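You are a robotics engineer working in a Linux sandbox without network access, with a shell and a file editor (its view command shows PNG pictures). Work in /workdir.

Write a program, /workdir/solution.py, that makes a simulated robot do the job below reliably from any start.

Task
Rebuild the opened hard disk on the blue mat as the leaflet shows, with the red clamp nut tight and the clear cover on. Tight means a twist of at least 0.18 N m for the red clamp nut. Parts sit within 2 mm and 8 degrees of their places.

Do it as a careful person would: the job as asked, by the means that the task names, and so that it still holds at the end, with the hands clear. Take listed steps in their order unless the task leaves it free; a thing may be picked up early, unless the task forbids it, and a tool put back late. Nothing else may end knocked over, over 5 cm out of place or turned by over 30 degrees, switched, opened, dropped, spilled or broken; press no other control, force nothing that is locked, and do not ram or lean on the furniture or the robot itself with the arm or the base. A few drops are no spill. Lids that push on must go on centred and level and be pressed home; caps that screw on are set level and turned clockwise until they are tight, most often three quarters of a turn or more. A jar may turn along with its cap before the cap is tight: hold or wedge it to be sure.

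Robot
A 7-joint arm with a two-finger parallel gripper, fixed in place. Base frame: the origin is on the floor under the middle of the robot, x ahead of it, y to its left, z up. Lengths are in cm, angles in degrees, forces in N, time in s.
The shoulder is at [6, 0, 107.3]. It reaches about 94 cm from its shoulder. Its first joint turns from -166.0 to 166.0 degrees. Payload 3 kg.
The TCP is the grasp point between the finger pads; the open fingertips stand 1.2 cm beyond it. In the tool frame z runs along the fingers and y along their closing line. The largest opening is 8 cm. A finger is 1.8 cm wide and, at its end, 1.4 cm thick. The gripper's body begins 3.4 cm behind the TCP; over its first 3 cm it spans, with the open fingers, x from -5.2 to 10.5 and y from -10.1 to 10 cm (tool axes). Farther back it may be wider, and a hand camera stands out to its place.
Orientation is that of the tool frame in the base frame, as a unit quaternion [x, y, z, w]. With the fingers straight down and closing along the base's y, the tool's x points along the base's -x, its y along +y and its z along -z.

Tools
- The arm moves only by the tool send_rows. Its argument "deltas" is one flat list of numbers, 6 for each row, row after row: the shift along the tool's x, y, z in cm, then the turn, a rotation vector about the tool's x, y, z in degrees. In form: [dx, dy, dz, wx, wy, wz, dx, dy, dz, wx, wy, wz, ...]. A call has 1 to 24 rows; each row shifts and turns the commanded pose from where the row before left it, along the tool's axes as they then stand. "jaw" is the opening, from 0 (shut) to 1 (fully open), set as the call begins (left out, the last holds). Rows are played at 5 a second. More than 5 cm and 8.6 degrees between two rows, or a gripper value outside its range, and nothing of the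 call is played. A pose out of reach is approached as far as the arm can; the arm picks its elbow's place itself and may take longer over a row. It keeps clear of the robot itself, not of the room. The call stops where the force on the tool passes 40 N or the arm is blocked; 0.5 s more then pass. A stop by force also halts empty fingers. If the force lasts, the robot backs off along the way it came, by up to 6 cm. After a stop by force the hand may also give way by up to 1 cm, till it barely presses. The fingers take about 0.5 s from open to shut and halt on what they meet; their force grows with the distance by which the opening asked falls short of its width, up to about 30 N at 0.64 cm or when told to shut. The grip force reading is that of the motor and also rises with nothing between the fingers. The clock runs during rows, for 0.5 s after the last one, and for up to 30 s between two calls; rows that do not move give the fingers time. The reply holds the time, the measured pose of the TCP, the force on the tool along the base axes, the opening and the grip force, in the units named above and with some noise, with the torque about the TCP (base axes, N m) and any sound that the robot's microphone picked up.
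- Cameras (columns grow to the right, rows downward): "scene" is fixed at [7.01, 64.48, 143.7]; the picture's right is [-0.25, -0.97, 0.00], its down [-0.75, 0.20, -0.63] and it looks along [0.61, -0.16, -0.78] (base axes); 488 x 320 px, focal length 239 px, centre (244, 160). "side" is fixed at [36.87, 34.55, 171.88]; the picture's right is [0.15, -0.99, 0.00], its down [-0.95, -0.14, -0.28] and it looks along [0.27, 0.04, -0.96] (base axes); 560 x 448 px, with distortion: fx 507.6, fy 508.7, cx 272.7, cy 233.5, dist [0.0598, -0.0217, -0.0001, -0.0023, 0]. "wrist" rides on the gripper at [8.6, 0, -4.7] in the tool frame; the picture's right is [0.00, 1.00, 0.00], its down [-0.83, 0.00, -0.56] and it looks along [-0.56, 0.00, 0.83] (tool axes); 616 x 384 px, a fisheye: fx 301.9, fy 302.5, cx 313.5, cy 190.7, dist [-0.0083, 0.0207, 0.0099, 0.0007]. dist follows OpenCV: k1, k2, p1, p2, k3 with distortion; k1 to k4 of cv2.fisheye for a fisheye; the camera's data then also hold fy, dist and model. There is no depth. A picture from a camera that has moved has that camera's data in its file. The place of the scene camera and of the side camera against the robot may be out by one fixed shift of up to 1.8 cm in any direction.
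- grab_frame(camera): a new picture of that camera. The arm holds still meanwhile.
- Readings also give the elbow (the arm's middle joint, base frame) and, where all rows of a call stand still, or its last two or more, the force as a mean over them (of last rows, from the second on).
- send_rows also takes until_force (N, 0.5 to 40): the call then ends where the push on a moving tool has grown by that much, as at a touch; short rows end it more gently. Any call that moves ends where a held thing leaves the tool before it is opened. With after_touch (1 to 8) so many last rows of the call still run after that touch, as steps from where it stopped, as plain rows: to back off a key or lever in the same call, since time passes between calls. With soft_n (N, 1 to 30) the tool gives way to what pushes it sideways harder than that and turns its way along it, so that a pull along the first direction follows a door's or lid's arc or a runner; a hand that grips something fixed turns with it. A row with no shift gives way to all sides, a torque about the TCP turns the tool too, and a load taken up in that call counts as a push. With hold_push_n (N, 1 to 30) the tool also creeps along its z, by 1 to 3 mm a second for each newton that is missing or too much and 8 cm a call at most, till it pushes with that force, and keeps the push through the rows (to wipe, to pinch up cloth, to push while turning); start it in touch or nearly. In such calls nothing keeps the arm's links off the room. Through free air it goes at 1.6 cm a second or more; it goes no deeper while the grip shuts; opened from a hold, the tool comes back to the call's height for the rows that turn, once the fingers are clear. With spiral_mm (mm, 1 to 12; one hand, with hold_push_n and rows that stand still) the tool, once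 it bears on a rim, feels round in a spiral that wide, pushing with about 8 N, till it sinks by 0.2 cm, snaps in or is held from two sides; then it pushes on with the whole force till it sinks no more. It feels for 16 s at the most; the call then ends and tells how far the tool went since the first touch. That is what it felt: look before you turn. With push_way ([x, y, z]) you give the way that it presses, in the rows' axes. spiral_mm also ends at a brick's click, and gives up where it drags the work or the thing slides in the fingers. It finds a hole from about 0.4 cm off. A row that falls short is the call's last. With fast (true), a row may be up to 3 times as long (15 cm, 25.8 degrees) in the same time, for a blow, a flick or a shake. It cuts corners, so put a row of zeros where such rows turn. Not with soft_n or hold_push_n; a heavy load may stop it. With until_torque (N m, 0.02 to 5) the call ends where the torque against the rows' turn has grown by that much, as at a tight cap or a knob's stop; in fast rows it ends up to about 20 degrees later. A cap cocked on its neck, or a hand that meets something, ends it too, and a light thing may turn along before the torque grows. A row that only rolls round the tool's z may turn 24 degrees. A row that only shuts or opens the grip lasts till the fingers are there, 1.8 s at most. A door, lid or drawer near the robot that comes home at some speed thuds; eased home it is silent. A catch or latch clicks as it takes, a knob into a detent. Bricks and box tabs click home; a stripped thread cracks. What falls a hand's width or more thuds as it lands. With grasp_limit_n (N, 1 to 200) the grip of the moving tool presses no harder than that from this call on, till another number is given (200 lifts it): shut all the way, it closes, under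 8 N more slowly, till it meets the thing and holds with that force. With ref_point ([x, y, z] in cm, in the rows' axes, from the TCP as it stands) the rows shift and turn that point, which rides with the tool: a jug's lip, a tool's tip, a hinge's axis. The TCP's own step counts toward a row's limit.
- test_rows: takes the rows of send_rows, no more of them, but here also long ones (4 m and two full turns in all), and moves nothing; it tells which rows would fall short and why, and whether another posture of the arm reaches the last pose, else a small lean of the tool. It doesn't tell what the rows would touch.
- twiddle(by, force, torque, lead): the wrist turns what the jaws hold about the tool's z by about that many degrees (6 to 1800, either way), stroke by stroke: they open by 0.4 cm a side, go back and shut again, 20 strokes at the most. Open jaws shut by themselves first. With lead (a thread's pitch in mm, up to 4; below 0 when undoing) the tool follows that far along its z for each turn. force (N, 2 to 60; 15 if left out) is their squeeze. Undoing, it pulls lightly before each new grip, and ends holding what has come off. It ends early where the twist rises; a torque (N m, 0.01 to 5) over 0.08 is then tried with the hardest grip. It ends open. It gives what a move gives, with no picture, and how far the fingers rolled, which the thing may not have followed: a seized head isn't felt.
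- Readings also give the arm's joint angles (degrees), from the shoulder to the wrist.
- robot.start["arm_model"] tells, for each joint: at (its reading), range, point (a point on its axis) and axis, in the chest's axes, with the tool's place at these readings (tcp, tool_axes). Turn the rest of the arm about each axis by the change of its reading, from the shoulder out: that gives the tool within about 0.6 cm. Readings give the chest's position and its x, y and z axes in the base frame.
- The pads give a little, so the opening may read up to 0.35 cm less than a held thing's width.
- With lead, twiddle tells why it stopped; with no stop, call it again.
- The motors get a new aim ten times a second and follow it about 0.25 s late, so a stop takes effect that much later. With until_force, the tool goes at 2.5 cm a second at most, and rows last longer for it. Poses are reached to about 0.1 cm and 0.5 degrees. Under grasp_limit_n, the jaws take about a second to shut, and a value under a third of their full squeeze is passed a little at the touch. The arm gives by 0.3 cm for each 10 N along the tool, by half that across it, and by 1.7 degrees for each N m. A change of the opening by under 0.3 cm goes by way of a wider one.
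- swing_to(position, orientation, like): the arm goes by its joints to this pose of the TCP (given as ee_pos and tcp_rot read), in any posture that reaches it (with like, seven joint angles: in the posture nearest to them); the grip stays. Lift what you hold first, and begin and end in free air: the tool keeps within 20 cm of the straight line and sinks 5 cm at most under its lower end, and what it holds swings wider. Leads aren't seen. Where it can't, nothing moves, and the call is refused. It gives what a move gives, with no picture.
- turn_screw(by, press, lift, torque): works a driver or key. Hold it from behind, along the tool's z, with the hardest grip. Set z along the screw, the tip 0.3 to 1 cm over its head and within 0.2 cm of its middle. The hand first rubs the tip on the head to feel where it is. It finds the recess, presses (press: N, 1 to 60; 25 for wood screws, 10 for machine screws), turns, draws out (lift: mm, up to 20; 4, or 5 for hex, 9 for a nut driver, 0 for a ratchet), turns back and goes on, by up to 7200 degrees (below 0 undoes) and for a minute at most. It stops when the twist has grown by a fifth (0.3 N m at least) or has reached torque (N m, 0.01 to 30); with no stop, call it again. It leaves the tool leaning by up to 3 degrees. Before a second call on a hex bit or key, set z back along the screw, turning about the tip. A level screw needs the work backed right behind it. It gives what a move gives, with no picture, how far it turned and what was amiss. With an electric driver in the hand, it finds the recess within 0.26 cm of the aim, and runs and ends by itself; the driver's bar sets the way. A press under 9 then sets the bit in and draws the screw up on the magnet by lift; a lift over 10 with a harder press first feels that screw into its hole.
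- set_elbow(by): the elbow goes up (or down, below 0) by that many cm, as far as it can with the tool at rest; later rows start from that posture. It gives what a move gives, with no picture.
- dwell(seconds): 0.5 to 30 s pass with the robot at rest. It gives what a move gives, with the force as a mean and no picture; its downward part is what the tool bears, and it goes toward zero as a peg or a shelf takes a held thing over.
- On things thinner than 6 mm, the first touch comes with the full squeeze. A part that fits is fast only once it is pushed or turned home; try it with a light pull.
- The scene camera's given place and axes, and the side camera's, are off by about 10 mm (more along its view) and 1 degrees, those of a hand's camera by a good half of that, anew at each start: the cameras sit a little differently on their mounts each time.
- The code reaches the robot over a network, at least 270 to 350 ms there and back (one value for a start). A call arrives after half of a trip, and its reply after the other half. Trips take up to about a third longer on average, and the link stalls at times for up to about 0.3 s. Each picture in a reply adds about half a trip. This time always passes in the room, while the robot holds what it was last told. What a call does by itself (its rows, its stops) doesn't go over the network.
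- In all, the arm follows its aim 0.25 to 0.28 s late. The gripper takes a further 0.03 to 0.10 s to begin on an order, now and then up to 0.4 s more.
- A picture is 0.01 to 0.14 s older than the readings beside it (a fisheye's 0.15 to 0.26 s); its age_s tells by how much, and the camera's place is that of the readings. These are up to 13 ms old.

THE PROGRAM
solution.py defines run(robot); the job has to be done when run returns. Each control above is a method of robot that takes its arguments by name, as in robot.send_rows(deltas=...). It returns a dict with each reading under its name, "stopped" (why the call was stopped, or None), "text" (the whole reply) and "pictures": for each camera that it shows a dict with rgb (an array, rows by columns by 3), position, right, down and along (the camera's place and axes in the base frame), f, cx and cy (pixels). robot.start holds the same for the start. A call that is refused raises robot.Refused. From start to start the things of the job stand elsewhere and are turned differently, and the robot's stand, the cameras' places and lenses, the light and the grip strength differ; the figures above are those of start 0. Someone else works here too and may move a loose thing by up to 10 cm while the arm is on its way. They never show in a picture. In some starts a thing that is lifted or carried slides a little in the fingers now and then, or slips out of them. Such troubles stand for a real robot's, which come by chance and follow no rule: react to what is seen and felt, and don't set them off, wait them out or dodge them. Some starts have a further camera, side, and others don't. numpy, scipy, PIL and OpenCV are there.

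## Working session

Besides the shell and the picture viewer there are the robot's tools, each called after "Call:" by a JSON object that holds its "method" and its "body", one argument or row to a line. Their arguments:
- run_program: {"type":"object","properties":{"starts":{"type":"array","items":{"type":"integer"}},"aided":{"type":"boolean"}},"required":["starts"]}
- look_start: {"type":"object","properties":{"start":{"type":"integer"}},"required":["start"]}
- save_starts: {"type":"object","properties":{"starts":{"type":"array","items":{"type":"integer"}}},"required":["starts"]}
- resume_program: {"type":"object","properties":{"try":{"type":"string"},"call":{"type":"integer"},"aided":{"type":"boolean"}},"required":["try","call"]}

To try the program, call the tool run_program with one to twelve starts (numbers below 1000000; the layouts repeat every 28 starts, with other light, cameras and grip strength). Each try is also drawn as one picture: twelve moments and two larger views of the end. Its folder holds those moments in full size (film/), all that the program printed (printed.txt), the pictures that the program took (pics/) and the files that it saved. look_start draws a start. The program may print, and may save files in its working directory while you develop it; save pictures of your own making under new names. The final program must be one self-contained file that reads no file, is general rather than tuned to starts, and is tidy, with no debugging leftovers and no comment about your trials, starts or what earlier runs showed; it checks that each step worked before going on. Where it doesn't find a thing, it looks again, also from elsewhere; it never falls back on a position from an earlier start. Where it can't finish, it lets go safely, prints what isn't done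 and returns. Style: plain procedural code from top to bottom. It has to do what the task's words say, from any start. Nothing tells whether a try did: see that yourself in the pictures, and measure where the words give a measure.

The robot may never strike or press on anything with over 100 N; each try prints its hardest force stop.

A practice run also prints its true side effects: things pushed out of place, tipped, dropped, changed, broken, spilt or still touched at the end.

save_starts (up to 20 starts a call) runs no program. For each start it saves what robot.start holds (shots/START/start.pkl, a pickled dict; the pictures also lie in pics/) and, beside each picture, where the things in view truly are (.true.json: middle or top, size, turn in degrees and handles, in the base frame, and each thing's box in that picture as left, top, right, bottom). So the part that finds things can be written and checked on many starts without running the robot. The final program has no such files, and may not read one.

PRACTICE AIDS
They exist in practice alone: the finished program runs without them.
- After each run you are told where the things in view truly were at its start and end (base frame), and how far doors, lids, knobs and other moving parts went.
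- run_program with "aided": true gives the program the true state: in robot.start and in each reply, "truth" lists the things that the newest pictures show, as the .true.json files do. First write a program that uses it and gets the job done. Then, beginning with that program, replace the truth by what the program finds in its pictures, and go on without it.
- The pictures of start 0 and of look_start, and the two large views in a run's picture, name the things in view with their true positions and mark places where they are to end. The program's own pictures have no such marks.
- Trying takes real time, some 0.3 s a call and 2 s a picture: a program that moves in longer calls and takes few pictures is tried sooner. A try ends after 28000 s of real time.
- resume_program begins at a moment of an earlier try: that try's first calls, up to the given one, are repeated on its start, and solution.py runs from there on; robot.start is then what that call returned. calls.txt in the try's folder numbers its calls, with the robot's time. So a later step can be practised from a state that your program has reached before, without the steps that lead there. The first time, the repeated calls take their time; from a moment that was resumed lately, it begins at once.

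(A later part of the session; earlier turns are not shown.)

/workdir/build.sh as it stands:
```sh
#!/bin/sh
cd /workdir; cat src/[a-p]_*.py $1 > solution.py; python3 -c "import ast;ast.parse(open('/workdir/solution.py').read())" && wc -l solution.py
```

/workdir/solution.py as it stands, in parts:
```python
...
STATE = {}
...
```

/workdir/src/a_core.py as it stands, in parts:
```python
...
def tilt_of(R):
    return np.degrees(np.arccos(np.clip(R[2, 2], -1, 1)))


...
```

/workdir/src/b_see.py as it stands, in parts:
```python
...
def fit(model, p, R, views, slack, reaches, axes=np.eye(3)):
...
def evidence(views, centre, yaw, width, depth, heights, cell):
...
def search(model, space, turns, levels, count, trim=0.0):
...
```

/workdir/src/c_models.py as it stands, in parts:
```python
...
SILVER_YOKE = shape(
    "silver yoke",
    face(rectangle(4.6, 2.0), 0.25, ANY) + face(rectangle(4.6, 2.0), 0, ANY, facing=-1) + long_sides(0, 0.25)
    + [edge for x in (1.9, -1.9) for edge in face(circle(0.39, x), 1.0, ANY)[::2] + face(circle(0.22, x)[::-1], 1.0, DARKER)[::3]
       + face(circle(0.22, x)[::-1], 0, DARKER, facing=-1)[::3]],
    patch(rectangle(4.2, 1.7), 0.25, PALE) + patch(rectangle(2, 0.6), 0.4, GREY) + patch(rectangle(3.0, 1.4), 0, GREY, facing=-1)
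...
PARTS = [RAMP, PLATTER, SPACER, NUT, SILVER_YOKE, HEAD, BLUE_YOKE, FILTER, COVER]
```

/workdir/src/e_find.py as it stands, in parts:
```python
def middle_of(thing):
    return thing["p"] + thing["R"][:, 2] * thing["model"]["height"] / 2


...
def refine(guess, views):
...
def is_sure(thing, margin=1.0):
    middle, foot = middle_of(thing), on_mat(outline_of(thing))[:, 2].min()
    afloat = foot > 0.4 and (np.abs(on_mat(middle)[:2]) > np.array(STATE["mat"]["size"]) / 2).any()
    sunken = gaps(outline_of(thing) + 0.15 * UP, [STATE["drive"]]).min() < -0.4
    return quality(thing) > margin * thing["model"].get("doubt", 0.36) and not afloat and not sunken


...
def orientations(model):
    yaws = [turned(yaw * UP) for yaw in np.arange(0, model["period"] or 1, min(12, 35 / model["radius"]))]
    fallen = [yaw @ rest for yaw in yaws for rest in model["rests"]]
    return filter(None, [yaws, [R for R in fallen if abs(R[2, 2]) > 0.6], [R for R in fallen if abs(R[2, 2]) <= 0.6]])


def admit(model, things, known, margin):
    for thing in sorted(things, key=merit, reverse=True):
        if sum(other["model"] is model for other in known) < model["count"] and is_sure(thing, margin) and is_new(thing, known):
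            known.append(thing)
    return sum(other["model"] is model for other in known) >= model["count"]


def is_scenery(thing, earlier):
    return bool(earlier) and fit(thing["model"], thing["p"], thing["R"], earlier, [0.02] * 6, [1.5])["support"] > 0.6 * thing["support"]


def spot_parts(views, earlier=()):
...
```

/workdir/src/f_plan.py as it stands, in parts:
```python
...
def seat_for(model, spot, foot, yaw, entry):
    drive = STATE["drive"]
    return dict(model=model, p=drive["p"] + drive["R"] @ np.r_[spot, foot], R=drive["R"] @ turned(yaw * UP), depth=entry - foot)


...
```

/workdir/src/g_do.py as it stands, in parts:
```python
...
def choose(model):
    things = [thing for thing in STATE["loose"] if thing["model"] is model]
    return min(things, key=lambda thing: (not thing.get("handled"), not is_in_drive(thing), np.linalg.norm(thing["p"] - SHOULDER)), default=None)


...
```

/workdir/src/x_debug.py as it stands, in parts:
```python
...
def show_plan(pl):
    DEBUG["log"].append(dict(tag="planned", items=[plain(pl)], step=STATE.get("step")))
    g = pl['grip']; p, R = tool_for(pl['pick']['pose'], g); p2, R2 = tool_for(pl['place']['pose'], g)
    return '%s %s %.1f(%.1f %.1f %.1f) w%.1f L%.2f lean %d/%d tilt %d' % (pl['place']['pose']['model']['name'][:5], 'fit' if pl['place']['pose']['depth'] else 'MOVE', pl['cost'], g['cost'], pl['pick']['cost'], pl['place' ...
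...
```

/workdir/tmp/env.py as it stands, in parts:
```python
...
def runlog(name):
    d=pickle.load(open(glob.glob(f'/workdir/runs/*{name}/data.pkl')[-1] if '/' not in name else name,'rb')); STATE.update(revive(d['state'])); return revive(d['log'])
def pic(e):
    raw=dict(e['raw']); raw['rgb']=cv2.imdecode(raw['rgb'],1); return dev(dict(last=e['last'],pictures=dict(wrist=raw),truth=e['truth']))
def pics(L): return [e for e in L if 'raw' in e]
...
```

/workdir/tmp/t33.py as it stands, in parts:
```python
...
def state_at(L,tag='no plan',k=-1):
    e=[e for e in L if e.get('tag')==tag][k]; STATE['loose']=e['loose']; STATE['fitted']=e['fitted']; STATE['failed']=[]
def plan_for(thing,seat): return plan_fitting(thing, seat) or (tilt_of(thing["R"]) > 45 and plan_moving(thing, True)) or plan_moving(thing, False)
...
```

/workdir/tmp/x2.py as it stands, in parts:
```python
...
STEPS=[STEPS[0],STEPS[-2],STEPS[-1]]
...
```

```bash
cd /workdir; cat src/g_do.py src/x_debug.py src/x_drop.py; cat tmp/env.py tmp/smoke.py tmp/t34.py tmp/lg.sh
```

```text
def settle(robot, p, R, tolerance):
    for _ in range(4):
        shift, turn = p - STATE["p"], Rotation.from_matrix(R @ STATE["R"].T).as_rotvec(degrees=True)
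        if np.linalg.norm(shift * (1, 1, 0.6)) < tolerance and np.linalg.norm(turn) < 0.7:
            break
        if not move(robot, STATE["aim"][0] + shift * (0.5, 0.5, 0.8), turned(0.5 * turn) @ STATE["aim"][1], until_force=8):
            break


def set_jaw(robot, opening):
    return note(robot.send_rows(deltas=[0.0] * 6 * (2 if opening else 4), jaw=opening / 8, grasp_limit_n=20))["finger_gap"]


def rise(robot, height, step=0.5, **options):
    return move(robot, STATE["aim"][0] + height * UP, step=step, **options)


def is_holding(grip):
    return -0.4 < STATE["reply"]["finger_gap"] - grip["width"] < 0.25


def held_pose(grip):
    R = STATE["R"] @ grip["R"].T
    return STATE["p"] - R @ grip["p"], R


def replace(old, new):
    STATE["loose"] = [thing for thing in STATE["loose"] if thing is not old] + [new]


def imprint(model, p, R, view):
    seen = fit(model, p, R, [view], [0.08, 0.05, 0.08, 0.5, 1.5, 0.5], (6, 3), STATE["R"])
    edges = visible_edges(model["edges"], seen["p"], seen["R"], view)
    uv, across, weight, offset = edge_hits(edges, seen["p"], seen["R"], view, 2.5)
    points = p + edges[:, 0] @ R.T
    side = unit(np.cross(edges[:, 1], (view["at"] - points) @ R))
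    rate = ((project(view, points + 0.01 * side @ R.T) - project(view, points)) * across).sum(1) / 0.01
    edges[:, 0] += side * (((uv - project(view, points)) * across).sum(1) / rate)[:, None]
    return dict(model, edges=edges[(weight > 0.4) & (offset < 2)])


def slid_grip(grip, view):
    p, R = held_pose(grip)
    still = fit(grip["imprint"], p, R, [view], [0.02, 0.02, 0.03, 0.3, 0.3, 0.3], (2.5, 1.5))
    slid = max((fit(grip["imprint"], p - sag * UP, R, [view], [0.02, 0.02, 0.2, 0.3, 0.3, 0.3], (5, 3, 2, 1.5))
                for sag in (0.15, 0.35, 0.55, 0.75)), key=lambda seen: seen["support"])
    log("carried", f"still {still['support']:.2f} slid {slid['support']:.2f} n {len(grip['imprint']['edges'])}", slid["p"] - p, true_grip(grip))
    if slid["support"] < still["support"] + 0.12:
        return grip
    return dict(grip, p=grip["p"] + R[2] * (p - slid["p"])[2])


def take(robot, thing, plan):
    model, grip, way = thing["model"], plan["grip"], plan["pick"]
    pose = way["pose"]
    p, R = tool_for(pose, grip)
    if not travel(robot, np.r_[p[:2], max(outline_of(thing)[:, 2].max() + 2.4, p[2] + 1.5)], R, jaw=way["opening"] / 8):
        STATE["failed"].append((p, R))
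        return None
    seen = fit(model, pose["p"], pose["R"], [snap(robot)], [0.1, 0.1, 0.001, 0.001, 0.001, 1], (2.5, 1.5))
    log("hover", seen, pose)
    if quality(seen) < 0.3 * quality(thing):
        STATE["failed"].append((p, R))
        return None
    if move(robot, p + 0.25 * UP, R, step=0.5, until_force=6):
        settle(robot, p, R, 0.08)
        if model is PLATTER and (p + 1.2 * R[:, 2] - pose["p"]) @ pose["R"][:, 2] > 0:
            rise(robot, -0.3, 0.05, until_force=3)
    if np.linalg.norm(STATE["p"] - p) < 0.5:
        set_jaw(robot, 0)
        if is_holding(grip):
            view = snap_hand(robot)
            grip = dict(grip, p=grip["p"] + grip["R"] @ ((STATE["p"] - p) @ R * (1, 0, 1)))
            grip["imprint"] = imprint(model, *held_pose(grip), view)
            log("gripped", true_grip(grip))
            if rise(robot, 1.2, 0.3, until_force=12) and is_holding(grip):
                return grip
        log("missed")
        set_jaw(robot, way["opening"])
    STATE["failed"].append((p, R))
    rise(robot, 2)
    return None


def lower(robot, p, R, depth):
    if move(robot, p + (depth + 0.3) * UP, R, step=0.3, until_force=8):
        settle(robot, p + (depth + 0.3) * UP, R, 0.05)
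    for force, shift in ((8, 0), (12, 0), (8, 0.12), (8, -0.12), (8, 0.24), (8, -0.24)):
        if force > 8 or shift:
            rise(robot, 0.25)
            settle(robot, np.r_[p[:2], STATE["p"][2]] + shift * R[:, 0] * (1, 1, 0), R, 0.04)
        rise(robot, p[2] - STATE["p"][2], 0.12, until_force=force)
        log("lowered", STATE["p"] - p)
        if not STATE["reply"]["stopped"] or not depth or STATE["p"][2] < p[2] + max(depth - 0.7, 0.15):
            return True
        if "force" not in STATE["reply"]["stopped"]:
            break
    return False


def bring(robot, way, grip):
    p, R = tool_for(way["pose"], grip)
    load = (way["pose"]["model"]["hull"] - grip["p"]) @ grip["R"]
    if travel(robot, p + (max(way["pose"]["depth"], way["left"]) + 1.3) * UP, R, load):
        return True
    if is_holding(grip):
        STATE["failed"].append((p, R))
        rise(robot, 2)
    return False


def put(robot, way, grip):
    pose = way["pose"]
    depth = max(pose["depth"] - way["left"], 0)
    grip = slid_grip(grip, snap_hand(robot))
    p, R = tool_for(pose, grip)
    if lower(robot, p + way["left"] * UP, R, depth) and pose["model"] is COVER and depth:
        rise(robot, -0.8, 0.1, until_force=11)
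    set_jaw(robot, way["opening"])
    away = (depth + 1.5) * UP if tilt_of(-R) < 45 else 6 * unit(0.3 * UP - R[:, 2])
    move(robot, STATE["aim"][0] + away, step=0.5)


def carry(robot, thing, plan):
    log("plan", show_plan(plan))
    grip = take(robot, thing, plan)
    if grip is None:
        return
    way = plan["place"]
    if not bring(robot, way, grip) and is_holding(grip):
        way = dict(plan["pick"], pose=dict(plan["pick"]["pose"], depth=1.0))
        bring(robot, way, grip)
    if is_holding(grip):
        put(robot, way, grip)
        replace(thing, dict(way["pose"], handled=True))
    else:
        log("lost")
        back = (thing["p"] - STATE["p"])[:2]
        spot = STATE["p"][:2] + unit(back) * min(np.linalg.norm(back), 6)
        replace(thing, dict(thing, p=np.r_[spot, STATE["mat"]["p"][2] + 0.5 - lowest(thing["model"], thing["R"])], handled=True))


def sits_at(thing, seat):
    model, shift = seat["model"], thing["p"] - seat["p"]
    turn = seat["R"].T @ thing["R"]
    return (np.linalg.norm(shift[:2]) < 0.17 and abs(shift[2]) < (0.36 if model is NUT else 0.17) and tilt_of(turn) < 4
            and (not model["period"] or abs(wrap(bearing(turn[:, 0]), model["period"])) < 6)
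            and thing["support"] > (0.28 if model is COVER else 0.35) and thing["colour"] > 0.4)


def choose(model):
    things = [thing for thing in STATE["loose"] if thing["model"] is model]
    return min(things, key=lambda thing: (not thing.get("handled"), not is_in_drive(thing), np.linalg.norm(thing["p"] - SHOULDER)), default=None)


def inspect(robot, guess, seat):
    model, target = guess["model"], middle_of(guess)
    distance = 17 if model is COVER else 13.5
    views = look(robot, target, 2, distance)
    if np.linalg.norm(guess["p"] - seat["p"]) < 0.1:
        thing = refine(guess, views)
        log("seated", thing, guess)
        if sits_at(thing, seat):
            return thing, views
    views += look(robot, target, 1, distance, earlier=views)
    thing = measure(guess, views)
    log("inspected", thing, guess)
    if (model is RAMP or model is FILTER) and tilt_of(thing["R"]) > 45 and thing["colour"] > 0.7:
        views += look(robot, middle_of(thing), 4, distance, 20, apart=60)
        thing = measure(thing, views)
        log("all round", thing, guess)
    return (thing if is_sure(thing) and is_new(thing, surroundings(guess)) else None), views


def locate(robot, guess, seat):
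    near = guess and middle_of(guess)
    for shift in (0, 3, -3, None):
        views = []
        if guess:
            thing, views = inspect(robot, guess, seat)
            STATE["loose"] = [other for other in STATE["loose"] if other is not guess]
            if thing:
                STATE["loose"].append(dict(thing, handled=guess.get("handled")))
                return STATE["loose"][-1]
        if shift is not None:
            close = [] if near is None else look(robot, near, 3, 18 + shift, 8, apart=50)
            spot_parts(survey(robot, shift) + close + (views if shift else []), near)
            log("searched", len(STATE["loose"]) + len(STATE["fitted"]))
            guess = choose(seat["model"])
    return None


def clear_drive(robot, seat):
    for _ in range(6):
        strays = [thing for thing in STATE["loose"] if thing["model"] is not seat["model"] and is_in_drive(thing)]
        if not strays:
            return True
        thing = locate(robot, strays[0], dict(seat, model=strays[0]["model"]))
        if thing and is_in_drive(thing):
            plan = plan_moving(thing, False)
            if not plan:
                break
            carry(robot, thing, plan)
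            locate(robot, STATE["loose"][-1], dict(seat, model=thing["model"]))
    return False


def tighten(robot, nut):
    p = np.r_[(STATE["drive"]["p"] + STATE["drive"]["R"] @ np.r_[HUB, 0])[:2], nut["p"][2] + 1.2]
    R = attitude(bearing(p - SHOULDER) + 45)
    travel(robot, p + 2.5 * UP, R, jaw=4 / 8)
    if not move(robot, p + 0.2 * UP, R, step=0.5, until_force=6):
        rise(robot, 2)
        return False
    settle(robot, p, R, 0.05)
    for torque in (0.3, 0.3, 0.24):
        reply = note(robot.twiddle(by=900, force=25, torque=torque, lead=2))
        STATE["aim"] = STATE["p"], STATE["R"]
        log("twiddle", STATE["p"] - p)
        if "stopped:" in reply["text"]:
            break
    rise(robot, 2)
    return "rose to the torque" in reply["text"]


def fit_part(robot, seat):
    model, tight = seat["model"], False
    for _ in range(12):
        if not clear_drive(robot, seat):
            return False
        thing = locate(robot, choose(model), seat)
        if thing is None:
            return False
        if sits_at(thing, seat):
            if model is not NUT or (tight and thing["p"][2] < seat["p"][2] - 0.17):
                STATE["loose"] = [other for other in STATE["loose"] if other is not thing]
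                STATE["fitted"].append(dict(seat, p=np.r_[seat["p"][:2], thing["p"][2]]) if model is NUT else seat)
                return True
            tight = tighten(robot, thing)
            replace(thing, dict(seat, handled=True))
            continue
        plan = plan_fitting(thing, seat) or (tilt_of(thing["R"]) > 45 and plan_moving(thing, True)) or plan_moving(thing, False)
        if not plan:
            log("no plan")
            return False
        carry(robot, thing, plan)
    return False


def find_workplace(robot):
    pictures = list(robot.start["pictures"].values())
    for turn in (30, -60, 90, None):
        STATE["mat"] = find_mat([picture(raw) for raw in pictures], BENCH_HEIGHT)
        if STATE["mat"]:
            break
        if turn is None:
            return False
        move(robot, np.r_[STATE["p"][:2], BENCH_HEIGHT + 35])
        move(robot, SHOULDER + turned(turn * UP) @ (STATE["p"] - SHOULDER), turned(turn * UP) @ STATE["R"], still=2)
        pictures += [robot.grab_frame(camera=camera)["pictures"][camera] for camera in ("scene", "wrist")]
    for shift in (0, 3, -3):
        STATE["drive"], views = calibrate(robot, survey(robot, shift))
        if STATE["drive"]:
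            height = STATE["drive"]["p"][2]
            STATE["mat"] = find_mat(views[:6], height) or dict(STATE["mat"], p=np.r_[STATE["mat"]["p"][:2], height])
            STATE["boards"] = find_boards(views)
            spot_parts(views)
            log("found", len(STATE["loose"]))
            return True
    return False


def let_go(robot):
    STATE["aim"] = STATE["p"], STATE["R"]
    if STATE["reply"]["finger_gap"] > 0.5 and STATE["reply"]["grip_force"] > 8:
        rise(robot, STATE["mat"]["p"][2] - STATE["p"][2], until_force=4)
        set_jaw(robot, min(STATE["reply"]["finger_gap"] + 1, 8))
    rise(robot, 10, 2)


def run(robot):
    STATE.update({"bias": np.zeros(3), "camera error": np.zeros(6), "gain": np.ones(3, np.float32),
                  "loose": [], "fitted": [], "failed": []})
    note(robot.start)
    STATE["aim"] = STATE["p"], STATE["R"]
    try:
        if find_workplace(robot):
            for step in STEPS:
                STATE["step"] = step[0]["name"]
                if not fit_part(robot, seat_for(*step)):
                    break
        else:
            print("The drive on the blue mat was not found.")
    except robot.Refused as refusal:
        print("The robot refused a call:", refusal)
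    let_go(robot)
    left = [model["name"] for model, *_ in STEPS[len(STATE["fitted"]):]]
    print("Not fitted: " + ", ".join(left) if left else "All parts are fitted, the nut is tight and the cover is on.")

import pickle, time
DEBUG = dict(log=[], t0=time.time(), lines=[], robot=None, last={})
TRUTH = {"orange ramp": "orange head ramp", "silver yoke": "silver magnet yoke", "blue yoke": "blue magnet yoke", "white filter": "white air filter", "clear cover": "clear service cover"}
def plain(x):
    if isinstance(x, dict): return {k: (v["name"] if k == "model" and isinstance(v, dict) else plain(v)) for k, v in x.items() if k not in ("views", "view", "reference", "imprint")}
    if isinstance(x, (list, tuple)): return [plain(v) for v in x]
    return x
def fmt(a, n=2): return "[" + " ".join(f"{x:.{n}f}" for x in np.ravel(a)) + "]"
def true_grip(grip):
    DEBUG["log"].append(dict(tag="grip", items=[plain(grip)], step=STATE.get("step"), model=grip["imprint"]["name"]))
    model = grip["imprint"]; p, R = held_pose(grip); c = p + R @ [-0.88 * (model["name"] == "head stack"), 0, model["height"] / 2]
    ts = [t for t in DEBUG["last"].get("truth") or [] if t["name"] == TRUTH.get(model["name"], model["name"])]
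    if not ts: return ""
    t = min(ts, key=lambda t: np.linalg.norm(np.array(t["centre"]) - c))
    return "TRUE " + fmt((np.array(t["centre"]) - c) @ STATE["R"]) + f" tilt {t['tilt'] - tilt_of(R):.0f}"
def show_plan(pl):
    DEBUG["log"].append(dict(tag="planned", items=[plain(pl)], step=STATE.get("step")))
    g = pl['grip']; p, R = tool_for(pl['pick']['pose'], g); p2, R2 = tool_for(pl['place']['pose'], g)
    return '%s %s %.1f(%.1f %.1f %.1f) w%.1f L%.2f lean %d/%d tilt %d' % (pl['place']['pose']['model']['name'][:5], 'fit' if pl['place']['pose']['depth'] else 'MOVE', pl['cost'], g['cost'], pl['pick']['cost'], pl['place']['cost'], g['width'], pl['place']['left'], tilt_of(-R), tilt_of(-R2), tilt_of(pl['place']['pose']['R']))
def log(tag, *items):
    r = STATE["reply"]; text = ""
    if len(items) == 2 and isinstance(items[0], dict):
        a, b = items
        text = f"q {a['support']:.2f}*{a['colour']:.2f} "
        ts = [t for t in DEBUG["last"].get("truth") or [] if t["name"] == TRUTH.get(a["model"]["name"], a["model"]["name"])]
        if ts:
            c = middle_of(a) - 0.88 * a["R"][:, 0] * (a["model"] is HEAD); t = min(ts, key=lambda t: np.linalg.norm(t["centre"] - c))
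            if np.linalg.norm(t["centre"] - c) > 0.25 or abs(t["tilt"] - tilt_of(a["R"])) > 3 or t["tilt"] > 3: text += f"TRUE {fmt(t['centre'] - c, 1)} z {t['centre'][2]} tilt {t['tilt']}/{tilt_of(a['R']):.0f} "
        text += "d " + fmt((a["p"] - b["p"]) @ STATE["drive"]["R"]) + " r " + fmt(Rotation.from_matrix(b["R"].T @ a["R"]).as_rotvec(degrees=True), 0)
    elif items: text = " ".join(fmt(i) if isinstance(i, np.ndarray) else str(plain(i)) for i in items)
    extra = [l for l in r["text"].split("\n") if l.split(":")[0] not in ("clock", "ee_pos", "tcp_rot", "force", "mean force", "ft_torque", "finger_gap", "grip_force", "joint angles", "elbow", "chest position", "chest axes", "joints allow a turn about the tool's z of", "truth") and not l.startswith("stopped in")]
    line = f"{r['clock']:.0f} #{DEBUG.get('calls')} p{sum('raw' in e for e in DEBUG['log'])-1} {str(STATE.get('step'))[:8]}: {tag} {text}" + (f" gap {r['finger_gap']} F {fmt(r.get('mean force') or r['force'], 1)} " if tag in ("gripped", "missed", "lowered", "lost", "carried") else " ") + " ".join(x[:160] for x in extra)
    DEBUG["lines"].append(line); DEBUG["log"].append(dict(tag=tag, items=plain(items), step=STATE.get("step"), loose=plain(STATE["loose"]) if tag in ("found", "searched", "plan", "no plan") else None, fitted=plain(STATE["fitted"]) if tag in ("plan", "no plan", "searched") else None))
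    open("log.txt", "a").write(line + "\n")
_snap = snap
def snap(robot):
    view = _snap(robot); r = DEBUG["last"]; raw = dict(r["pictures"]["wrist"]); raw["rgb"] = cv2.imencode(".png", raw["rgb"])[1]
    DEBUG["log"].append(dict(raw=raw, truth=r.get("truth"), last={k: v for k, v in STATE["reply"].items() if k not in ("pictures", "truth")}, step=STATE.get("step")))
    return view
class Spy:
    def __init__(self, robot): self.robot = robot; self.start = robot.start; self.Refused = robot.Refused; DEBUG["calls"] = 0
    def __getattr__(self, name):
        def call(**k):
            r = getattr(self.robot, name)(**k); DEBUG["last"] = r; DEBUG["calls"] += 1
            sound = [l for l in r.get("text", "").split("\n") if l.startswith("sound") or "heard" in l]
            if (r.get("stopped") and name != "twiddle") or sound: open("log.txt", "a").write(f"   #{DEBUG['calls']} {name} {str(r['stopped']).split(';')[0][:120].replace('the force on the tool changed by as much as was asked', 'FORCE')} at {r['ee_pos']} F {r['force']} gap {r['finger_gap']} {sound or ''}\n")
            return r
        return call
_run = run
def run(robot):
    try: _run(Spy(robot))
    finally:
        pickle.dump(dict(log=DEBUG["log"], state=plain({k: v for k, v in STATE.items() if k != "reply"})), open("data.pkl", "wb"))
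        print("real", round(time.time() - DEBUG["t0"]), "clock", STATE["reply"]["clock"])

import os
NUMBER = int(os.getcwd().split("start")[-1].split("/")[0]) if "start" in os.getcwd() else os.getpid(); print(os.getcwd(), NUMBER)
RNG = np.random.default_rng(NUMBER)
DROPS = {0: [0, 1, 7, 10], 1: [0, 2, 8, 9, 11], 2: [3, 6, 7, 10, 11], 3: [0, 4, 5, 8, 9]}[NUMBER % 4]
_put = put
def put(robot, way, grip):
    n = len(STATE["fitted"]); model = way["pose"]["model"]
    if n in DROPS and way["pose"]["depth"]:
        DROPS.remove(n); p, R = tool_for(way["pose"], grip); f = RNG.uniform(0.2, 1.0)
        load = (model["hull"] - grip["p"]) @ grip["R"]
        a, b = as_numbers(*STATE["aim"]), as_numbers(p + (way["pose"]["depth"] + 1.3) * UP, R); q = a + f * (b - a)
        tip = {"orange ramp": 45, "white filter": 45, "clear cover": 4, "platter": 8}.get(model["name"], 20) * RNG.uniform(0.3, 1)
        R1 = attitude(q[3], q[4:]); R2 = [R1 @ turned([0, s * tip, 0]) for s in RNG.permutation([1, -1])]
        R1 = next((r for r in R2 if reachable(q[:3] + 3 * UP, r) and leaflet_gap(q[:3] + BODY @ r.T) > 0), R1)
        q[2] = STATE["mat"]["p"][2] + 5.0 - (np.vstack([BODY, fingers(0, 8), load]) @ R1[2]).min()
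        travel(robot, q[:3], R1, load); set_jaw(robot, min(grip["width"] + 1.5, 8)); rise(robot, 3); set_jaw(robot, 0); log("DROPPED", f"f {f:.2f} tip {tip:.0f}")
        return False
    return _put(robot, way, grip)
import pickle,glob,time,sys,os
for f in ('a_core','b_see','c_models'): exec(open(f'/workdir/src/{f}.py').read())
MODELS = {"orange head ramp": RAMP, "platter": PLATTER, "spacer ring": SPACER, "red clamp nut": NUT,
          "silver magnet yoke": SILVER_YOKE, "head stack": HEAD, "blue magnet yoke": BLUE_YOKE,
          "white air filter": FILTER, "clear service cover": COVER}
np.set_printoptions(precision=2,suppress=True,linewidth=200)
STATE.update({'camera error':np.zeros(6),'gain':np.ones(3,np.float32)})
def dev(r):
    l=r['last']; R=Rotation.from_quat(l['tcp_rot']).as_matrix(); raw=r['pictures']['wrist']
    v=develop(raw,np.array(l['ee_pos'])+STATE.get('bias',np.array([0,0,-0.1])),R,l['finger_gap']); v['truth']=r.get('truth'); v['last']=l
    return v
def save(n,im): cv2.imwrite(n,np.clip(im,0,255).astype(np.uint8)[...,::-1])
def overlay(view,model,p,R,size=160,zoom=3,at=None,reach=1.5):
    c=project(view,(p if at is None else at)[None])[0]; M=np.float32([[-zoom,0,zoom*(size/2+c[0])],[0,-zoom,zoom*(size/2+c[1])]])
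    im=cv2.warpAffine(255*(np.clip(view['rgb'],0,255)/255)**0.8,M,(size*zoom,size*zoom),flags=cv2.INTER_CUBIC)
    if model is None: return im
    e=visible_edges(model['edges'],p,R,view)
    if len(e):
        h,a,w,o=edge_hits(e,p,R,view,reach)
        for uv,ww,oo in zip(project(view,p+e[:,0]@R.T),w,o):
            x,y=M@np.r_[uv,1]; cv2.circle(im,(int(round(x)),int(round(y))),1,(0,255,0) if ww>0.3 and oo<0.8 else (255,0,255),-1)
    return im
def tile(ims,n):
    ims=list(ims)+[ims[0]*0]*(-len(ims)%n)
    return np.vstack([np.hstack(ims[i:i+n]) for i in range(0,len(ims),n)])
for f in sorted(glob.glob('/workdir/src/[d-p]_*.py')): exec(open(f).read())
import json
def from_png(f,gap=8):
    raw=json.load(open(f[:-4]+'.json')); raw['rgb']=cv2.imread(f)[...,::-1].copy()
    A=picture(raw)['axes']; R=A@np.array([[0,1,0],[-0.8271,0,-0.5621],[-0.5621,0,0.8271]]); p=np.array(raw['position'])-R@MOUNT
    v=develop(raw,p,R,gap); v['tool']=(p,R); return v
DATA=[59,60,62,63,65,66,69,70,77,79,81]
def load(s,run='010'):
    d=pickle.load(open(f'/workdir/runs/{run}_start{s}/data.pkl','rb')); STATE.update({'camera error':d['error'],'bias':d['bias'],'mat':d['mat'],'drive':d['drive']}); return d
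def groups(d,name):
    G={}
    for r in d['log']:
        if isinstance(r['tag'],tuple) and name in r['tag'][0]: G.setdefault(tuple(r['tag'][1]),[]).append(r)
    out=[]
    for c,rs in G.items():
        t=min([t for t in rs[-1]['truth'] if t['name']==rs[-1]['tag'][0]],key=lambda t:np.linalg.norm(np.array(t['centre'])-c))
        out.append((t,[dev(r) for r in rs]))
    return out
def true_pose(t,dz=0):
    n=t['name']; R=turned((t['yaw']+90*('yoke' in n))*UP); c=np.array(t['centre'],float); h={'orange head ramp':1.5,'platter':.13,'spacer ring':.4,'red clamp nut':.75,'silver magnet yoke':1.0,'blue magnet yoke':.55,'head stack':1.4,'white air filter':1.6,'clear service cover':4.25}[n]
    if t['tilt']>170: R=R@turned([180,0,0])
    return c+R@np.array([0.88*(n=='head stack'),0,-h/2])+[0,0,dz],R
def residuals(model,g,V):
    out=[]
    for v in V:
        E=model['edges']; tc=unit((v['at']-g['p'])@g['R']-E[:,0]); ok=((E[:,2]*tc).sum(1)>0)!=((E[:,3]*tc).sum(1)>0); ok&=sample(v['clear'],project(v,g['p']+E[:,0]@g['R'].T))>.9
        idx=np.nonzero(ok)[0]; e=E[idx]
        if not len(e): continue
        h,a,w,o=edge_hits(e,g['p'],g['R'],v,3); P=g['p']+e[:,0]@g['R'].T; uv=project(v,P); n=unit(e[:,4]*[1,1,0])
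        J=[((project(v,P+0.01*d@g['R'].T)-uv)*a).sum(1)/0.01 for d in (n,UP)]
        out.append(np.c_[idx,((h-uv)*a).sum(1),w,J[0],J[1]])
    return np.vstack(out)
def report(model,res):
    E=model['edges']; r=np.vstack(res); idx=r[:,0].astype(int)
    key=[('vert',) if e[1,2] else (round(e[0,2],2),tuple(e[5]),bool(e[3].any()),round(float((e[0,:2]@unit(e[4,:2]))*2))/2) for e in E]
    for k in dict.fromkeys(key):
        m=np.array([key[i]==k for i in idx]); q=r[m&(r[:,2]>0.3)]
        if len(q)<15: continue
        x=least_squares(lambda x:np.r_[q[:,1]-q[:,3:]@x,x*3],[0,0],loss='cauchy',f_scale=0.4); 
        print('    ',str(k).replace('np.float64',''),'n',m.sum(),'hit %.2f'%(len(q)/m.sum()),'out %.3f dz %.3f'%tuple(x.x),'mad %.2f'%np.median(np.abs(x.fun)))
def sets(n,runs=('016_start113','016_start114','017_start118','017_start93','017_start98'),tag='inspected'):
    for run in runs:
        L=runlog(run); seen=[]
        for e in L:
            if 'raw' in e: seen.append(e)
            elif e['tag']==tag and e['items'][0]['model'] is MODELS[n] and e['items'][0]['support']>0.35:
                th=e['items'][0]; t=min([t for t in seen[-1]['truth'] if t['name']==n],key=lambda t:np.linalg.norm(t['centre']-th['p']))
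                yield run[-3:],t,STATE['mat']['p'][2],th,[pic(x) for x in seen[-3 if tag=='inspected' else -2:]]
NAMES={m['name']:m for m in PARTS+[DRIVE]}
def revive(x):
    if isinstance(x,dict): return {k:(NAMES.get(v,v) if k=='model' else revive(v)) for k,v in x.items()}
    if isinstance(x,list): return [revive(v) for v in x]
    return x
def runlog(name):
    d=pickle.load(open(glob.glob(f'/workdir/runs/*{name}/data.pkl')[-1] if '/' not in name else name,'rb')); STATE.update(revive(d['state'])); return revive(d['log'])
def pic(e):
    raw=dict(e['raw']); raw['rgb']=cv2.imdecode(raw['rgb'],1); return dev(dict(last=e['last'],pictures=dict(wrist=raw),truth=e['truth']))
def pics(L): return [e for e in L if 'raw' in e]
def events(L,tag,step=None):
    last=None
    for e in L:
        if 'raw' in e: last=e
        elif e['tag']==tag and (step is None or step in e['step']): yield e,last
def held_pose_v(v,grip):
    p,R=v['tool']; return p-R@grip['R'].T@grip['p'],R@grip['R'].T
def crop(v,model,p,R,box=(200,230,430,384),zoom=2):
    im=cv2.resize(255*(np.clip(v['rgb'][box[1]:box[3],box[0]:box[2]],0,255)/255)**0.8,None,fx=zoom,fy=zoom,interpolation=cv2.INTER_CUBIC)
    if model is None: return im
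    e=visible_edges(model['edges'],p,R,v)
    if len(e):
        h,a,w,o=edge_hits(e,p,R,v,1.5)
        for uv,ww,oo in zip(project(v,p+e[:,0]@R.T),w,o):
            x,y=(uv-box[:2]+0.5)*zoom-0.5; cv2.circle(im,(int(round(x)),int(round(y))),1,(0,255,0) if ww>0.3 and oo<0.8 else (255,0,255),-1)
    return im
import pickle,sys,glob,os,numpy as np,cv2,resource
from scipy.spatial.transform import Rotation
name=sys.argv[1]; G={}; exec(open('/workdir/solution.py').read(),G)
d=pickle.load(open(glob.glob(f'/workdir/runs/*{name}/data.pkl')[-1],'rb')); P=[e for e in d['log'] if 'raw' in e]
st=pickle.load(open(f'/workdir/shots/{int(name.split("start")[1])%28}/start.pkl','rb'))
os.makedirs('/tmp/smoke',exist_ok=True); os.chdir('/tmp/smoke'); open('log.txt','w')
class Robot:
    class Refused(Exception): pass
    def __init__(s): s.start=st; s.p=np.array(st['ee_pos'],float); s.R=Rotation.from_quat(st['tcp_rot']).as_matrix(); s.gap=8.0; s.t=0; s.i=0
    def reply(s,**k): s.t+=1; return dict(dict(ee_pos=list(s.p),tcp_rot=list(Rotation.from_matrix(s.R).as_quat()),finger_gap=s.gap,grip_force=0,force=[0,0,0],ft_torque=[0,0,0],clock=s.t,stopped=None,text='',**{'joint angles':[0]*7}),**k)
    def send_rows(s,deltas,jaw=None,**k):
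        D=np.reshape(deltas,(-1,6)); assert 1<=len(D)<=24 and np.isfinite(D).all() and np.linalg.norm(D[:,:3],axis=1).max()<=5 and np.linalg.norm(D[:,3:],axis=1).max()<=8.6,D
        for r in D: s.p=s.p+s.R@r[:3]; s.R=s.R@Rotation.from_rotvec(r[3:],degrees=True).as_matrix()
        if jaw is not None: assert 0<=jaw<=1; s.gap=8*jaw if jaw else P[s.i]['last']['finger_gap']
        return s.reply()
    def twiddle(s,**k): return s.reply(text='stopped: the twist at the wrist rose to the torque asked for')
    def grab_frame(s,camera):
        e=P[min(s.i,len(P)-1)]; s.i+=1; raw=dict(e['raw']); raw['rgb']=cv2.imdecode(raw['rgb'],1)
        if s.i>len(P)+int(sys.argv[2]): raise SystemExit('out of pictures')
        return s.reply(pictures=dict(wrist=raw),truth=e['truth'])
G['run'](Robot()); print('MB',resource.getrusage(0).ru_maxrss//1024)
exec(open('/workdir/tmp/t33.py').read().split("if __name__")[0])
L=runlog('018_start150'); state_at(L); STATE['loose'].pop(); P=pics(L); V=[pic(p) for p in P[105:114]]; t0=time.time(); c=np.array([79.1,-13,77])
E=[pic(p) for p in P[:14]]; _m=measure
def measure(g,V):
    m=_m(g,V); print(middle_of(g)-c,'%.0f %.2f'%(tilt_of(g['R']),g['score']),'->',middle_of(m)-c,'%.0f %.2f*%.2f %.0f'%(tilt_of(m['R']),m['support'],m['colour'],m['surplus']),is_sure(m),"%.2f"%fit(m["model"],m["p"],m["R"],E,[.02]*6,[1.5])["support"]); return m
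spot_parts(V,E); print(time.time()-t0)
th=choose(SILVER_YOKE); t0=time.time(); pl=plan_for(th,seat_for(*STEPS[7])); print(middle_of(th)-c,pl and show_plan(pl),time.time()-t0)
#!/bin/sh
# condensed log: drop routine lines
grep -v -E ": (hover q 0\.[5-9]|inspected q 0\.[5-9].\*(0\.[7-9]|1).* d \[-?0\.0. -?0\.0. -?0\.0.\]|seated q 0\.[4-9].\*(0\.[6-9]|1).* d \[-?0\.0. -?0\.0. -?0\.0.\] r \[-?[012] -?[012] -?[0-3]\]|gripped|lowered \[-?0\.[01]. -?0\.[01]. -?0\.[01].\]|carried .* \[-?0\.0. -?0\.0. -?0\.0.\] \[-?0\...? -?[01]\.|plan .* fit |twiddle .*900|found 12)" runs/$1/log.txt | sed 's/ F \[.*//; s/ gap .*//; s/send_rows stopped in//; s/fingers rolled.*torque asked for/TIGHT/' | cut -c1-${2:-170}
```

```bash
cd /workdir; cat tmp/t33.py; grep -n "def spot_parts" -A28 tmp/src_017/e_find.py; ls runs; df -h /workdir | tail -1; free -m
```

```text
exec(open('/workdir/tmp/env.py').read())
exec(open('/workdir/src/x_debug.py').read().split('def log(')[0].replace('import pickle, time',''))
def state_at(L,tag='no plan',k=-1):
    e=[e for e in L if e.get('tag')==tag][k]; STATE['loose']=e['loose']; STATE['fitted']=e['fitted']; STATE['failed']=[]
def plan_for(thing,seat): return plan_fitting(thing, seat) or (tilt_of(thing["R"]) > 45 and plan_moving(thing, True)) or plan_moving(thing, False)
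if __name__=='__main__':
  for run,n in (('018_start145',0),('018_start147',4)):
    L=runlog(run); state_at(L); th=STATE['loose'][-1]; t0=time.time(); pl=plan_for(th,seat_for(*STEPS[n])); print(run,pl and show_plan(pl),time.time()-t0)
  L=runlog('018_start150'); state_at(L); STATE['loose'].pop(); P=pics(L); V=[pic(p) for p in P[105:114]]
  mat=STATE['mat']; t0=time.time()
  space = evidence(V, mat["p"], mat["yaw"], 72, 46, mat["p"][2] + np.arange(-0.3, 4.7, 0.3), 0.2)
  for th in (False,True):
    G=search(SILVER_YOKE, space, orientations(SILVER_YOKE, th), mat["p"][2] + np.array([-0.1, 3.7]), 9); print(time.time()-t0)
    for g in G:
        m=measure(g,V); print(middle_of(g),'%.0f %.2f'%(tilt_of(g['R']),g['score']),'->',middle_of(m),'%.0f %.2f*%.2f %.0f'%(tilt_of(m['R']),m['support'],m['colour'],m['surplus']),is_sure(m))
  print(time.time()-t0)
76:def spot_parts(views):
77-    mat = STATE["mat"]
78-    space = evidence(views, mat["p"], mat["yaw"], 72, 46, mat["p"][2] + np.arange(-0.3, 4.7, 0.3), 0.2)
79-    known = STATE["fitted"] + [thing for thing in (refine(old, views) for old in STATE["loose"]) if is_sure(thing)]
80-    for model in PARTS:
81-        for thorough in (False, True):
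82-            missing = model["count"] - sum(thing["model"] is model for thing in known)
83-            if missing > 0:
84-                guesses = search(model, space, orientations(model, thorough), mat["p"][2] + np.array([-0.1, 3.7]), model["count"] + 3)
85-                things = [measure(guess, views) for guess in guesses if guess["score"] > max(0.12, 0.6 * guesses[model["count"] - 1]["score"])]
86-                for thing in sorted(things, key=quality, reverse=True):
87-                    if missing > 0 and is_sure(thing) and is_new(thing, known):
88-                        known.append(thing)
89-                        missing -= 1
90-    STATE["loose"] = known[len(STATE["fitted"]):]
002_start1
004_start0
005_start0
006_start0
007_start0
008_start0
009_start28
009_start29
009_start30
009_start31
009_start32
009_start33
009_start34
009_start35
009_start36
009_start37
009_start38
009_start39
010_start59
010_start60
010_start62
010_start63
010_start65
010_start66
010_start69
010_start70
010_start74
010_start77
010_start79
010_start81
011_start84
011_start85
011_start86
011_start90
012_start86
013_start90
014_start90
015_start105
015_start107
015_start113
015_start114
015_start118
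015_start93
015_start97
015_start98
016_start107
016_start113
016_start114
016_start97
017_start105
017_start115
017_start116
017_start117
017_start118
017_start125
017_start93
017_start98
018_start145
018_start147
018_start148
018_start150
/dev/vda        252G  2.6G   79G   4% /
               total        used        free      shared  buff/cache   available
Mem:            3984         272        3590          13         338        3712
Swap:              0           0           0
```

```bash
cd /workdir; python3 - <<'E'
s=open('src/e_find.py').read()
a=s.index('def is_scenery')
s=s[:a]+'''def spot_parts(views, near=None):
    mat = STATE["mat"]
    regions = [(mat["p"], mat["yaw"], 72, 46)] + [(near, mat["yaw"], 26, 26)] * (near is not None)
    spaces = [evidence(views, *region, mat["p"][2] + np.arange(-0.3, 4.7, 0.3), 0.2) for region in regions]
    known = STATE["fitted"] + [thing for thing in (refine(old, views) for old in STATE["loose"]) if is_sure(thing)]
    for model in PARTS:
        things = []
        for turns in orientations(model):
            if admit(model, things, known, 1.4):
                break
            for space in spaces:
                guesses = search(model, space, turns, mat["p"][2] + np.array([-0.1, 3.7]), model["count"] + 4)
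                least = max(0.1, 0.6 * guesses[model["count"] - 1]["score"])
                things += [measure(guess, views) for guess in guesses if guess["score"] > least]
        admit(model, things, known, 1.0)
    STATE["loose"] = known[len(STATE["fitted"]):]
'''
open('src/e_find.py','w').write(s)
E
cat > tmp/t34.py <<'E'
exec(open('/workdir/tmp/t33.py').read().split("if __name__")[0])
L=runlog('018_start150'); state_at(L); STATE['loose'].pop(); P=pics(L); V=[pic(p) for p in P[105:114]]; t0=time.time(); c=np.array([79.1,-13,77])
E=[pic(p) for p in P[:14]]; _m=measure
def measure(g,V):
    m=_m(g,V); print(middle_of(g)-c,'%.0f %.2f'%(tilt_of(g['R']),g['score']),'->',middle_of(m)-c,'%.0f %.2f*%.2f %.0f'%(tilt_of(m['R']),m['support'],m['colour'],m['surplus']),is_sure(m),"%.2f"%fit(m["model"],m["p"],m["R"],E,[.02]*6,[1.5])["support"]); return m
spot_parts(V,c+[3,2,0]); print(time.time()-t0)
th=choose(SILVER_YOKE); t0=time.time(); pl=plan_for(th,seat_for(*STEPS[7])); print(middle_of(th)-c,pl and show_plan(pl),time.time()-t0)
E
python3 tmp/t34.py
```

```text
[ 17.5  -16.3   -1.07] 0 0.26 -> [ 17.74 -16.33  -1.3 ] 20 0.59*0.80 96 False 0.55
[-4.9  13.5  -1.07] 0 0.23 -> [-5.05 13.44 -1.6 ] 168 0.49*0.99 45 False 0.35
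[-21.1   39.1    0.73] 0 0.22 -> [-20.12  38.36   0.92] 180 0.51*1.00 12 False 0.23
[-0.7  10.7   0.73] 0 0.22 -> [-0.74 10.39  0.96] 0 0.39*0.61 -8 False 0.17
[ 17.1  -12.7    1.93] 0 0.20 -> [ 18.   -12.22   1.21] 25 0.55*0.88 79 False 0.50
[-0.8  10.6   0.73] 0 0.22 -> [-0.72 10.38  0.96] 0 0.39*0.61 -7 False 0.17
[ 1.2  -1.6  -1.07] 0 0.21 -> [ 0.77 -1.74 -1.6 ] 180 0.57*1.00 111 False 0.49
[-5.2   7.8  -1.37] 0 0.20 -> [-4.63  7.98 -1.3 ] 157 0.51*1.00 54 False 0.40
[-5.   11.6  -1.37] 0 0.19 -> [-5.27 11.69 -1.29] 167 0.55*0.91 74 False 0.39
[-5.2  -0.2  -1.07] 0 0.19 -> [-4.74 -0.43 -1.66] 180 0.49*1.00 54 False 0.46
[-17.1  -25.3    1.51] 135 0.67 -> [-17.81 -25.09   2.73] 69 0.45*0.70 5 False 0.08
[18.3   7.1   0.91] 135 0.65 -> [19.62  7.35  0.07] 133 0.62*0.53 17 False 0.42
[-19.5   37.3    0.31] 135 0.65 -> [-19.43  37.94   0.28] 90 0.63*1.00 28 False 0.32
[-3.3  36.9   1.21] 135 0.63 -> [-3.18 37.15  1.34] 90 0.51*0.55 20 False 0.37
[ 2.5  37.7  -0.59] 135 0.63 -> [ 2.22 37.2   0.96] 123 0.61*0.97 15 True 0.29
[-5.   10.   -0.59] 135 0.59 -> [-5.24  9.41 -0.11] 90 0.54*0.34 52 False 0.33
[ 0.2  -0.6   0.01] 135 0.56 -> [-0.01 -0.89  0.31] 72 0.51*0.30 68 False 0.41
[-5.    7.4  -0.29] 135 0.54 -> [-4.53  8.42 -0.05] 90 0.57*0.36 61 False 0.41
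[-5.    1.8  -0.59] 135 0.54 -> [-4.55  1.93 -0.02] 90 0.50*0.35 35 False 0.31
[-5.    4.6  -0.59] 135 0.53 -> [-4.55  4.17 -0.02] 90 0.59*0.34 71 False 0.37
[-23.3   39.3    0.31] 111 0.85 -> [-22.43  40.18   1.1 ] 90 0.29*1.00 -2 False 0.28
[-23.3  -12.7    0.01] 111 0.82 -> [-23.61 -13.14  -0.25] 111 0.54*0.08 35 False 0.27
[-16.5  -25.3    1.44] 112 0.82 -> [-16.76 -25.72   0.75] 123 0.50*0.11 16 False 0.10
[-23.3   26.3    0.01] 111 0.82 -> [-22.83  26.37   0.78] 77 0.59*0.18 28 False 0.24
[-19.7   35.3    1.65] 68 0.81 -> [-19.97  35.46   1.52] 90 0.38*0.15 -1 False 0.20
[13.6  13.2   0.84] 112 0.65 -> [13.12 14.38  1.89] 90 0.35*0.99 -21 False 0.19
[-0.   -0.6  -0.27] 90 0.63 -> [0.04 0.6  0.3 ] 56 0.68*0.51 169 False 0.30
[ 5.4   8.4  -0.75] 68 0.59 -> [ 5.35  9.52 -0.91] 90 0.64*0.07 68 False 0.35
[ 6.   11.   -0.96] 112 0.58 -> [ 5.35 11.61 -0.89] 90 0.57*0.14 59 False 0.38
[13.   10.6   1.44] 112 0.58 -> [12.54 11.73  2.26] 90 0.27*0.51 -51 False 0.18
158.78353834152222
[ 2.22 37.2   0.96] None 1.667586088180542
```

```bash
cd /workdir; ./build.sh src/x_debug.py && time python3 tmp/smoke.py 016_start114 0 2>&1 | tail -8; cut -c1-150 /tmp/smoke/log.txt | grep -v -E "hover|lowered|gripped" | tail -50
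```

```text
1324 solution.py
All parts are fitted, the nut is tight and the cover is on.
real 131 clock 318
MB 438
33 #34 p16 orange r: inspected q 0.92*1.00 d [-0.02 0.02 -0.01] r [0 0 1] 
33 #34 p16 orange r: plan orang fit 1.8(1.0 0.1 0.7) w1.0 L0.00 lean 0/0 tilt 0 
42 #43 p19 orange r: carried still 0.62 slid 0.62 n 10 [0.00 -0.00 -0.01] TRUE [0.09 0.03 -0.10] tilt -1 gap 0.95 F [0.0 0.0 0.0] 
50 #51 p21 orange r: seated q 0.83*1.00 d [-0.00 -0.00 -0.02] r [0 -0 -1] 
56 #57 p24 platter: inspected q 0.74*0.97 d [-0.00 0.03 -0.04] r [-0 -0 -0] 
56 #57 p24 platter: plan platt fit 2.8(0.0 0.0 2.8) w6.5 L0.30 lean 0/0 tilt 0 
65 #66 p27 platter: carried still 0.81 slid 0.77 n 32 [0.00 0.00 0.00] TRUE [0.05 0.09 -0.18] tilt 1 gap 6.29 F [0.0 0.0 0.0] 
73 #74 p29 platter: seated q 0.77*0.99 d [-0.01 0.05 -0.02] r [0 0 -0] 
79 #80 p32 spacer r: inspected q 0.83*1.00 d [-0.00 0.03 -0.02] r [0 0 -0] 
79 #80 p32 spacer r: plan space fit 1.8(0.0 0.0 1.8) w2.9 L0.30 lean 0/0 tilt 0 
88 #89 p35 spacer r: carried still 0.83 slid 0.83 n 36 [0.00 0.00 -0.00] TRUE [0.02 0.10 -0.09] tilt -1 gap 2.81 F [0.0 0.0 0.0] 
96 #97 p37 spacer r: seated q 0.46*0.65 d [-0.02 0.02 -0.00] r [-0 0 0] 
102 #103 p40 platter: inspected q 0.76*0.98 d [-0.03 0.00 0.02] r [-0 -0 -0] 
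102 #103 p40 platter: plan platt fit 1.7(1.0 0.0 0.7) w6.5 L0.00 lean 0/0 tilt 0 
111 #112 p43 platter: carried still 0.61 slid 0.61 n 36 [-0.00 0.00 -0.01] TRUE [0.07 0.07 -0.11] tilt -1 gap 6.32 F [0.0 0.0 0.0] 
119 #120 p45 platter: seated q 0.73*1.00 d [0.03 -0.01 0.00] r [0 0 -0] 
125 #126 p48 spacer r: inspected q 0.80*1.00 d [-0.01 0.02 -0.01] r [0 0 0] 
125 #126 p48 spacer r: plan space fit 1.8(0.0 0.0 1.8) w2.9 L0.30 lean 0/0 tilt 0 
134 #135 p51 spacer r: carried still 0.84 slid 0.84 n 42 [0.00 0.00 0.00] TRUE [0.02 0.11 -0.11] tilt -1 gap 2.81 F [0.0 0.0 0.0] 
142 #143 p53 spacer r: seated q 0.58*0.77 d [0.00 0.02 0.05] r [-0 0 0] 
148 #149 p56 platter: inspected q 0.82*0.99 d [-0.05 0.03 -0.01] r [-0 -0 -0] 
148 #149 p56 platter: plan platt fit 1.1(1.0 0.0 0.1) w6.5 L0.00 lean 0/0 tilt 0 
157 #158 p59 platter: carried still 0.79 slid 0.79 n 37 [0.01 0.00 -0.00] TRUE [0.00 0.08 -0.15] tilt 0 gap 6.35 F [0.0 0.0 0.0] 
165 #166 p61 platter: seated q 0.71*1.00 d [0.00 -0.01 0.02] r [-0 0 -0] 
171 #172 p64 red clam: inspected q 0.94*1.00 d [0.01 0.04 0.01] r [0 0 0] 
171 #172 p64 red clam: plan red c fit 0.0(0.0 0.0 0.0) w3.0 L0.00 lean 0/0 tilt 0 
180 #181 p67 red clam: carried still 0.79 slid 0.76 n 35 [-0.00 0.00 -0.01] TRUE [0.01 0.07 -0.08] tilt -1 gap 2.92 F [0.0 0.0 0.0] 
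188 #189 p69 red clam: seated q 0.86*1.00 d [0.01 0.01 0.04] r [-0 0 0] 
193 #193 p69 red clam: twiddle [0.00 -0.00 0.04] stopped: the twist at the wrist rose to the torque asked for
197 #198 p71 red clam: seated q 0.80*1.00 d [0.01 0.03 -0.33] r [0 -0 0] 
203 #204 p74 silver y: inspected q 0.83*0.81 d [-0.01 0.00 0.01] r [0 0 0] 
203 #204 p74 silver y: plan silve fit 8.0(2.7 0.4 5.0) w4.6 L0.45 lean 10/9 tilt 0 
212 #213 p77 silver y: carried still 0.89 slid 0.87 n 81 [0.00 0.00 0.00] TRUE [0.07 0.15 -0.05] tilt -0 gap 4.56 F [0.0 0.0 0.0] 
220 #221 p79 silver y: seated q 0.68*0.82 d [-0.03 0.02 -0.00] r [0 0 -0] 
226 #227 p82 head sta: inspected q 0.83*0.98 d [0.00 0.02 -0.01] r [0 -0 -0] 
226 #227 p82 head sta: plan head  fit 2.5(0.0 0.3 2.2) w1.6 L0.00 lean 0/0 tilt 0 
237 #238 p85 head sta: carried still 0.59 slid 0.59 n 37 [-0.00 -0.01 0.01] TRUE [-0.07 0.07 -0.26] tilt 0 gap 1.54 F [0.0 0.0 0.0] 
245 #246 p87 head sta: seated q 0.72*0.88 d [0.02 0.01 0.04] r [0 -0 1] 
251 #252 p90 blue yok: inspected q 0.81*1.00 d [0.01 0.02 -0.00] r [0 0 -0] 
251 #252 p90 blue yok: plan blue  fit 3.6(0.0 0.3 3.4) w4.6 L0.30 lean 0/0 tilt 0 
261 #262 p93 blue yok: carried still 0.88 slid 0.88 n 59 [0.00 0.00 0.00] TRUE [0.01 0.13 -0.16] tilt 0 gap 4.55 F [0.0 0.0 0.0] 
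269 #270 p95 blue yok: seated q 0.74*0.97 d [0.03 -0.00 0.05] r [0 0 -0] 
275 #276 p98 white fi: inspected q 0.74*1.00 d [-0.02 0.05 -0.08] r [-0 -0 -0] 
275 #276 p98 white fi: plan white fit 5.1(2.0 0.3 2.8) w2.6 L0.45 lean 0/0 tilt 0 
284 #285 p101 white fi: carried still 0.38 slid 0.44 n 45 [-0.00 -0.00 -0.02] TRUE [0.03 0.06 -0.25] tilt 1 gap 2.53 F [0.0 0.0 0.0] 
292 #293 p103 white fi: seated q 0.82*1.00 d [-0.03 0.01 -0.00] r [-0 0 1] 
298 #299 p106 clear co: inspected q 0.56*0.88 d [-0.01 0.02 0.04] r [-0 0 -0] 
298 #299 p106 clear co: plan clear fit 0.2(0.1 0.1 0.0) w2.2 L0.00 lean 0/0 tilt 0 
307 #308 p109 clear co: carried still 0.14 slid 0.14 n 39 [-0.00 0.00 -0.01] TRUE [0.07 0.07 -0.10] tilt -1 gap 2.12 F [0.0 0.0 0.0] 
316 #317 p111 clear co: seated q 0.43*1.00 d [-0.04 0.06 0.05] r [-0 0 -0] 
real	2m11.547s
user	2m8.923s
sys	0m2.811s
```

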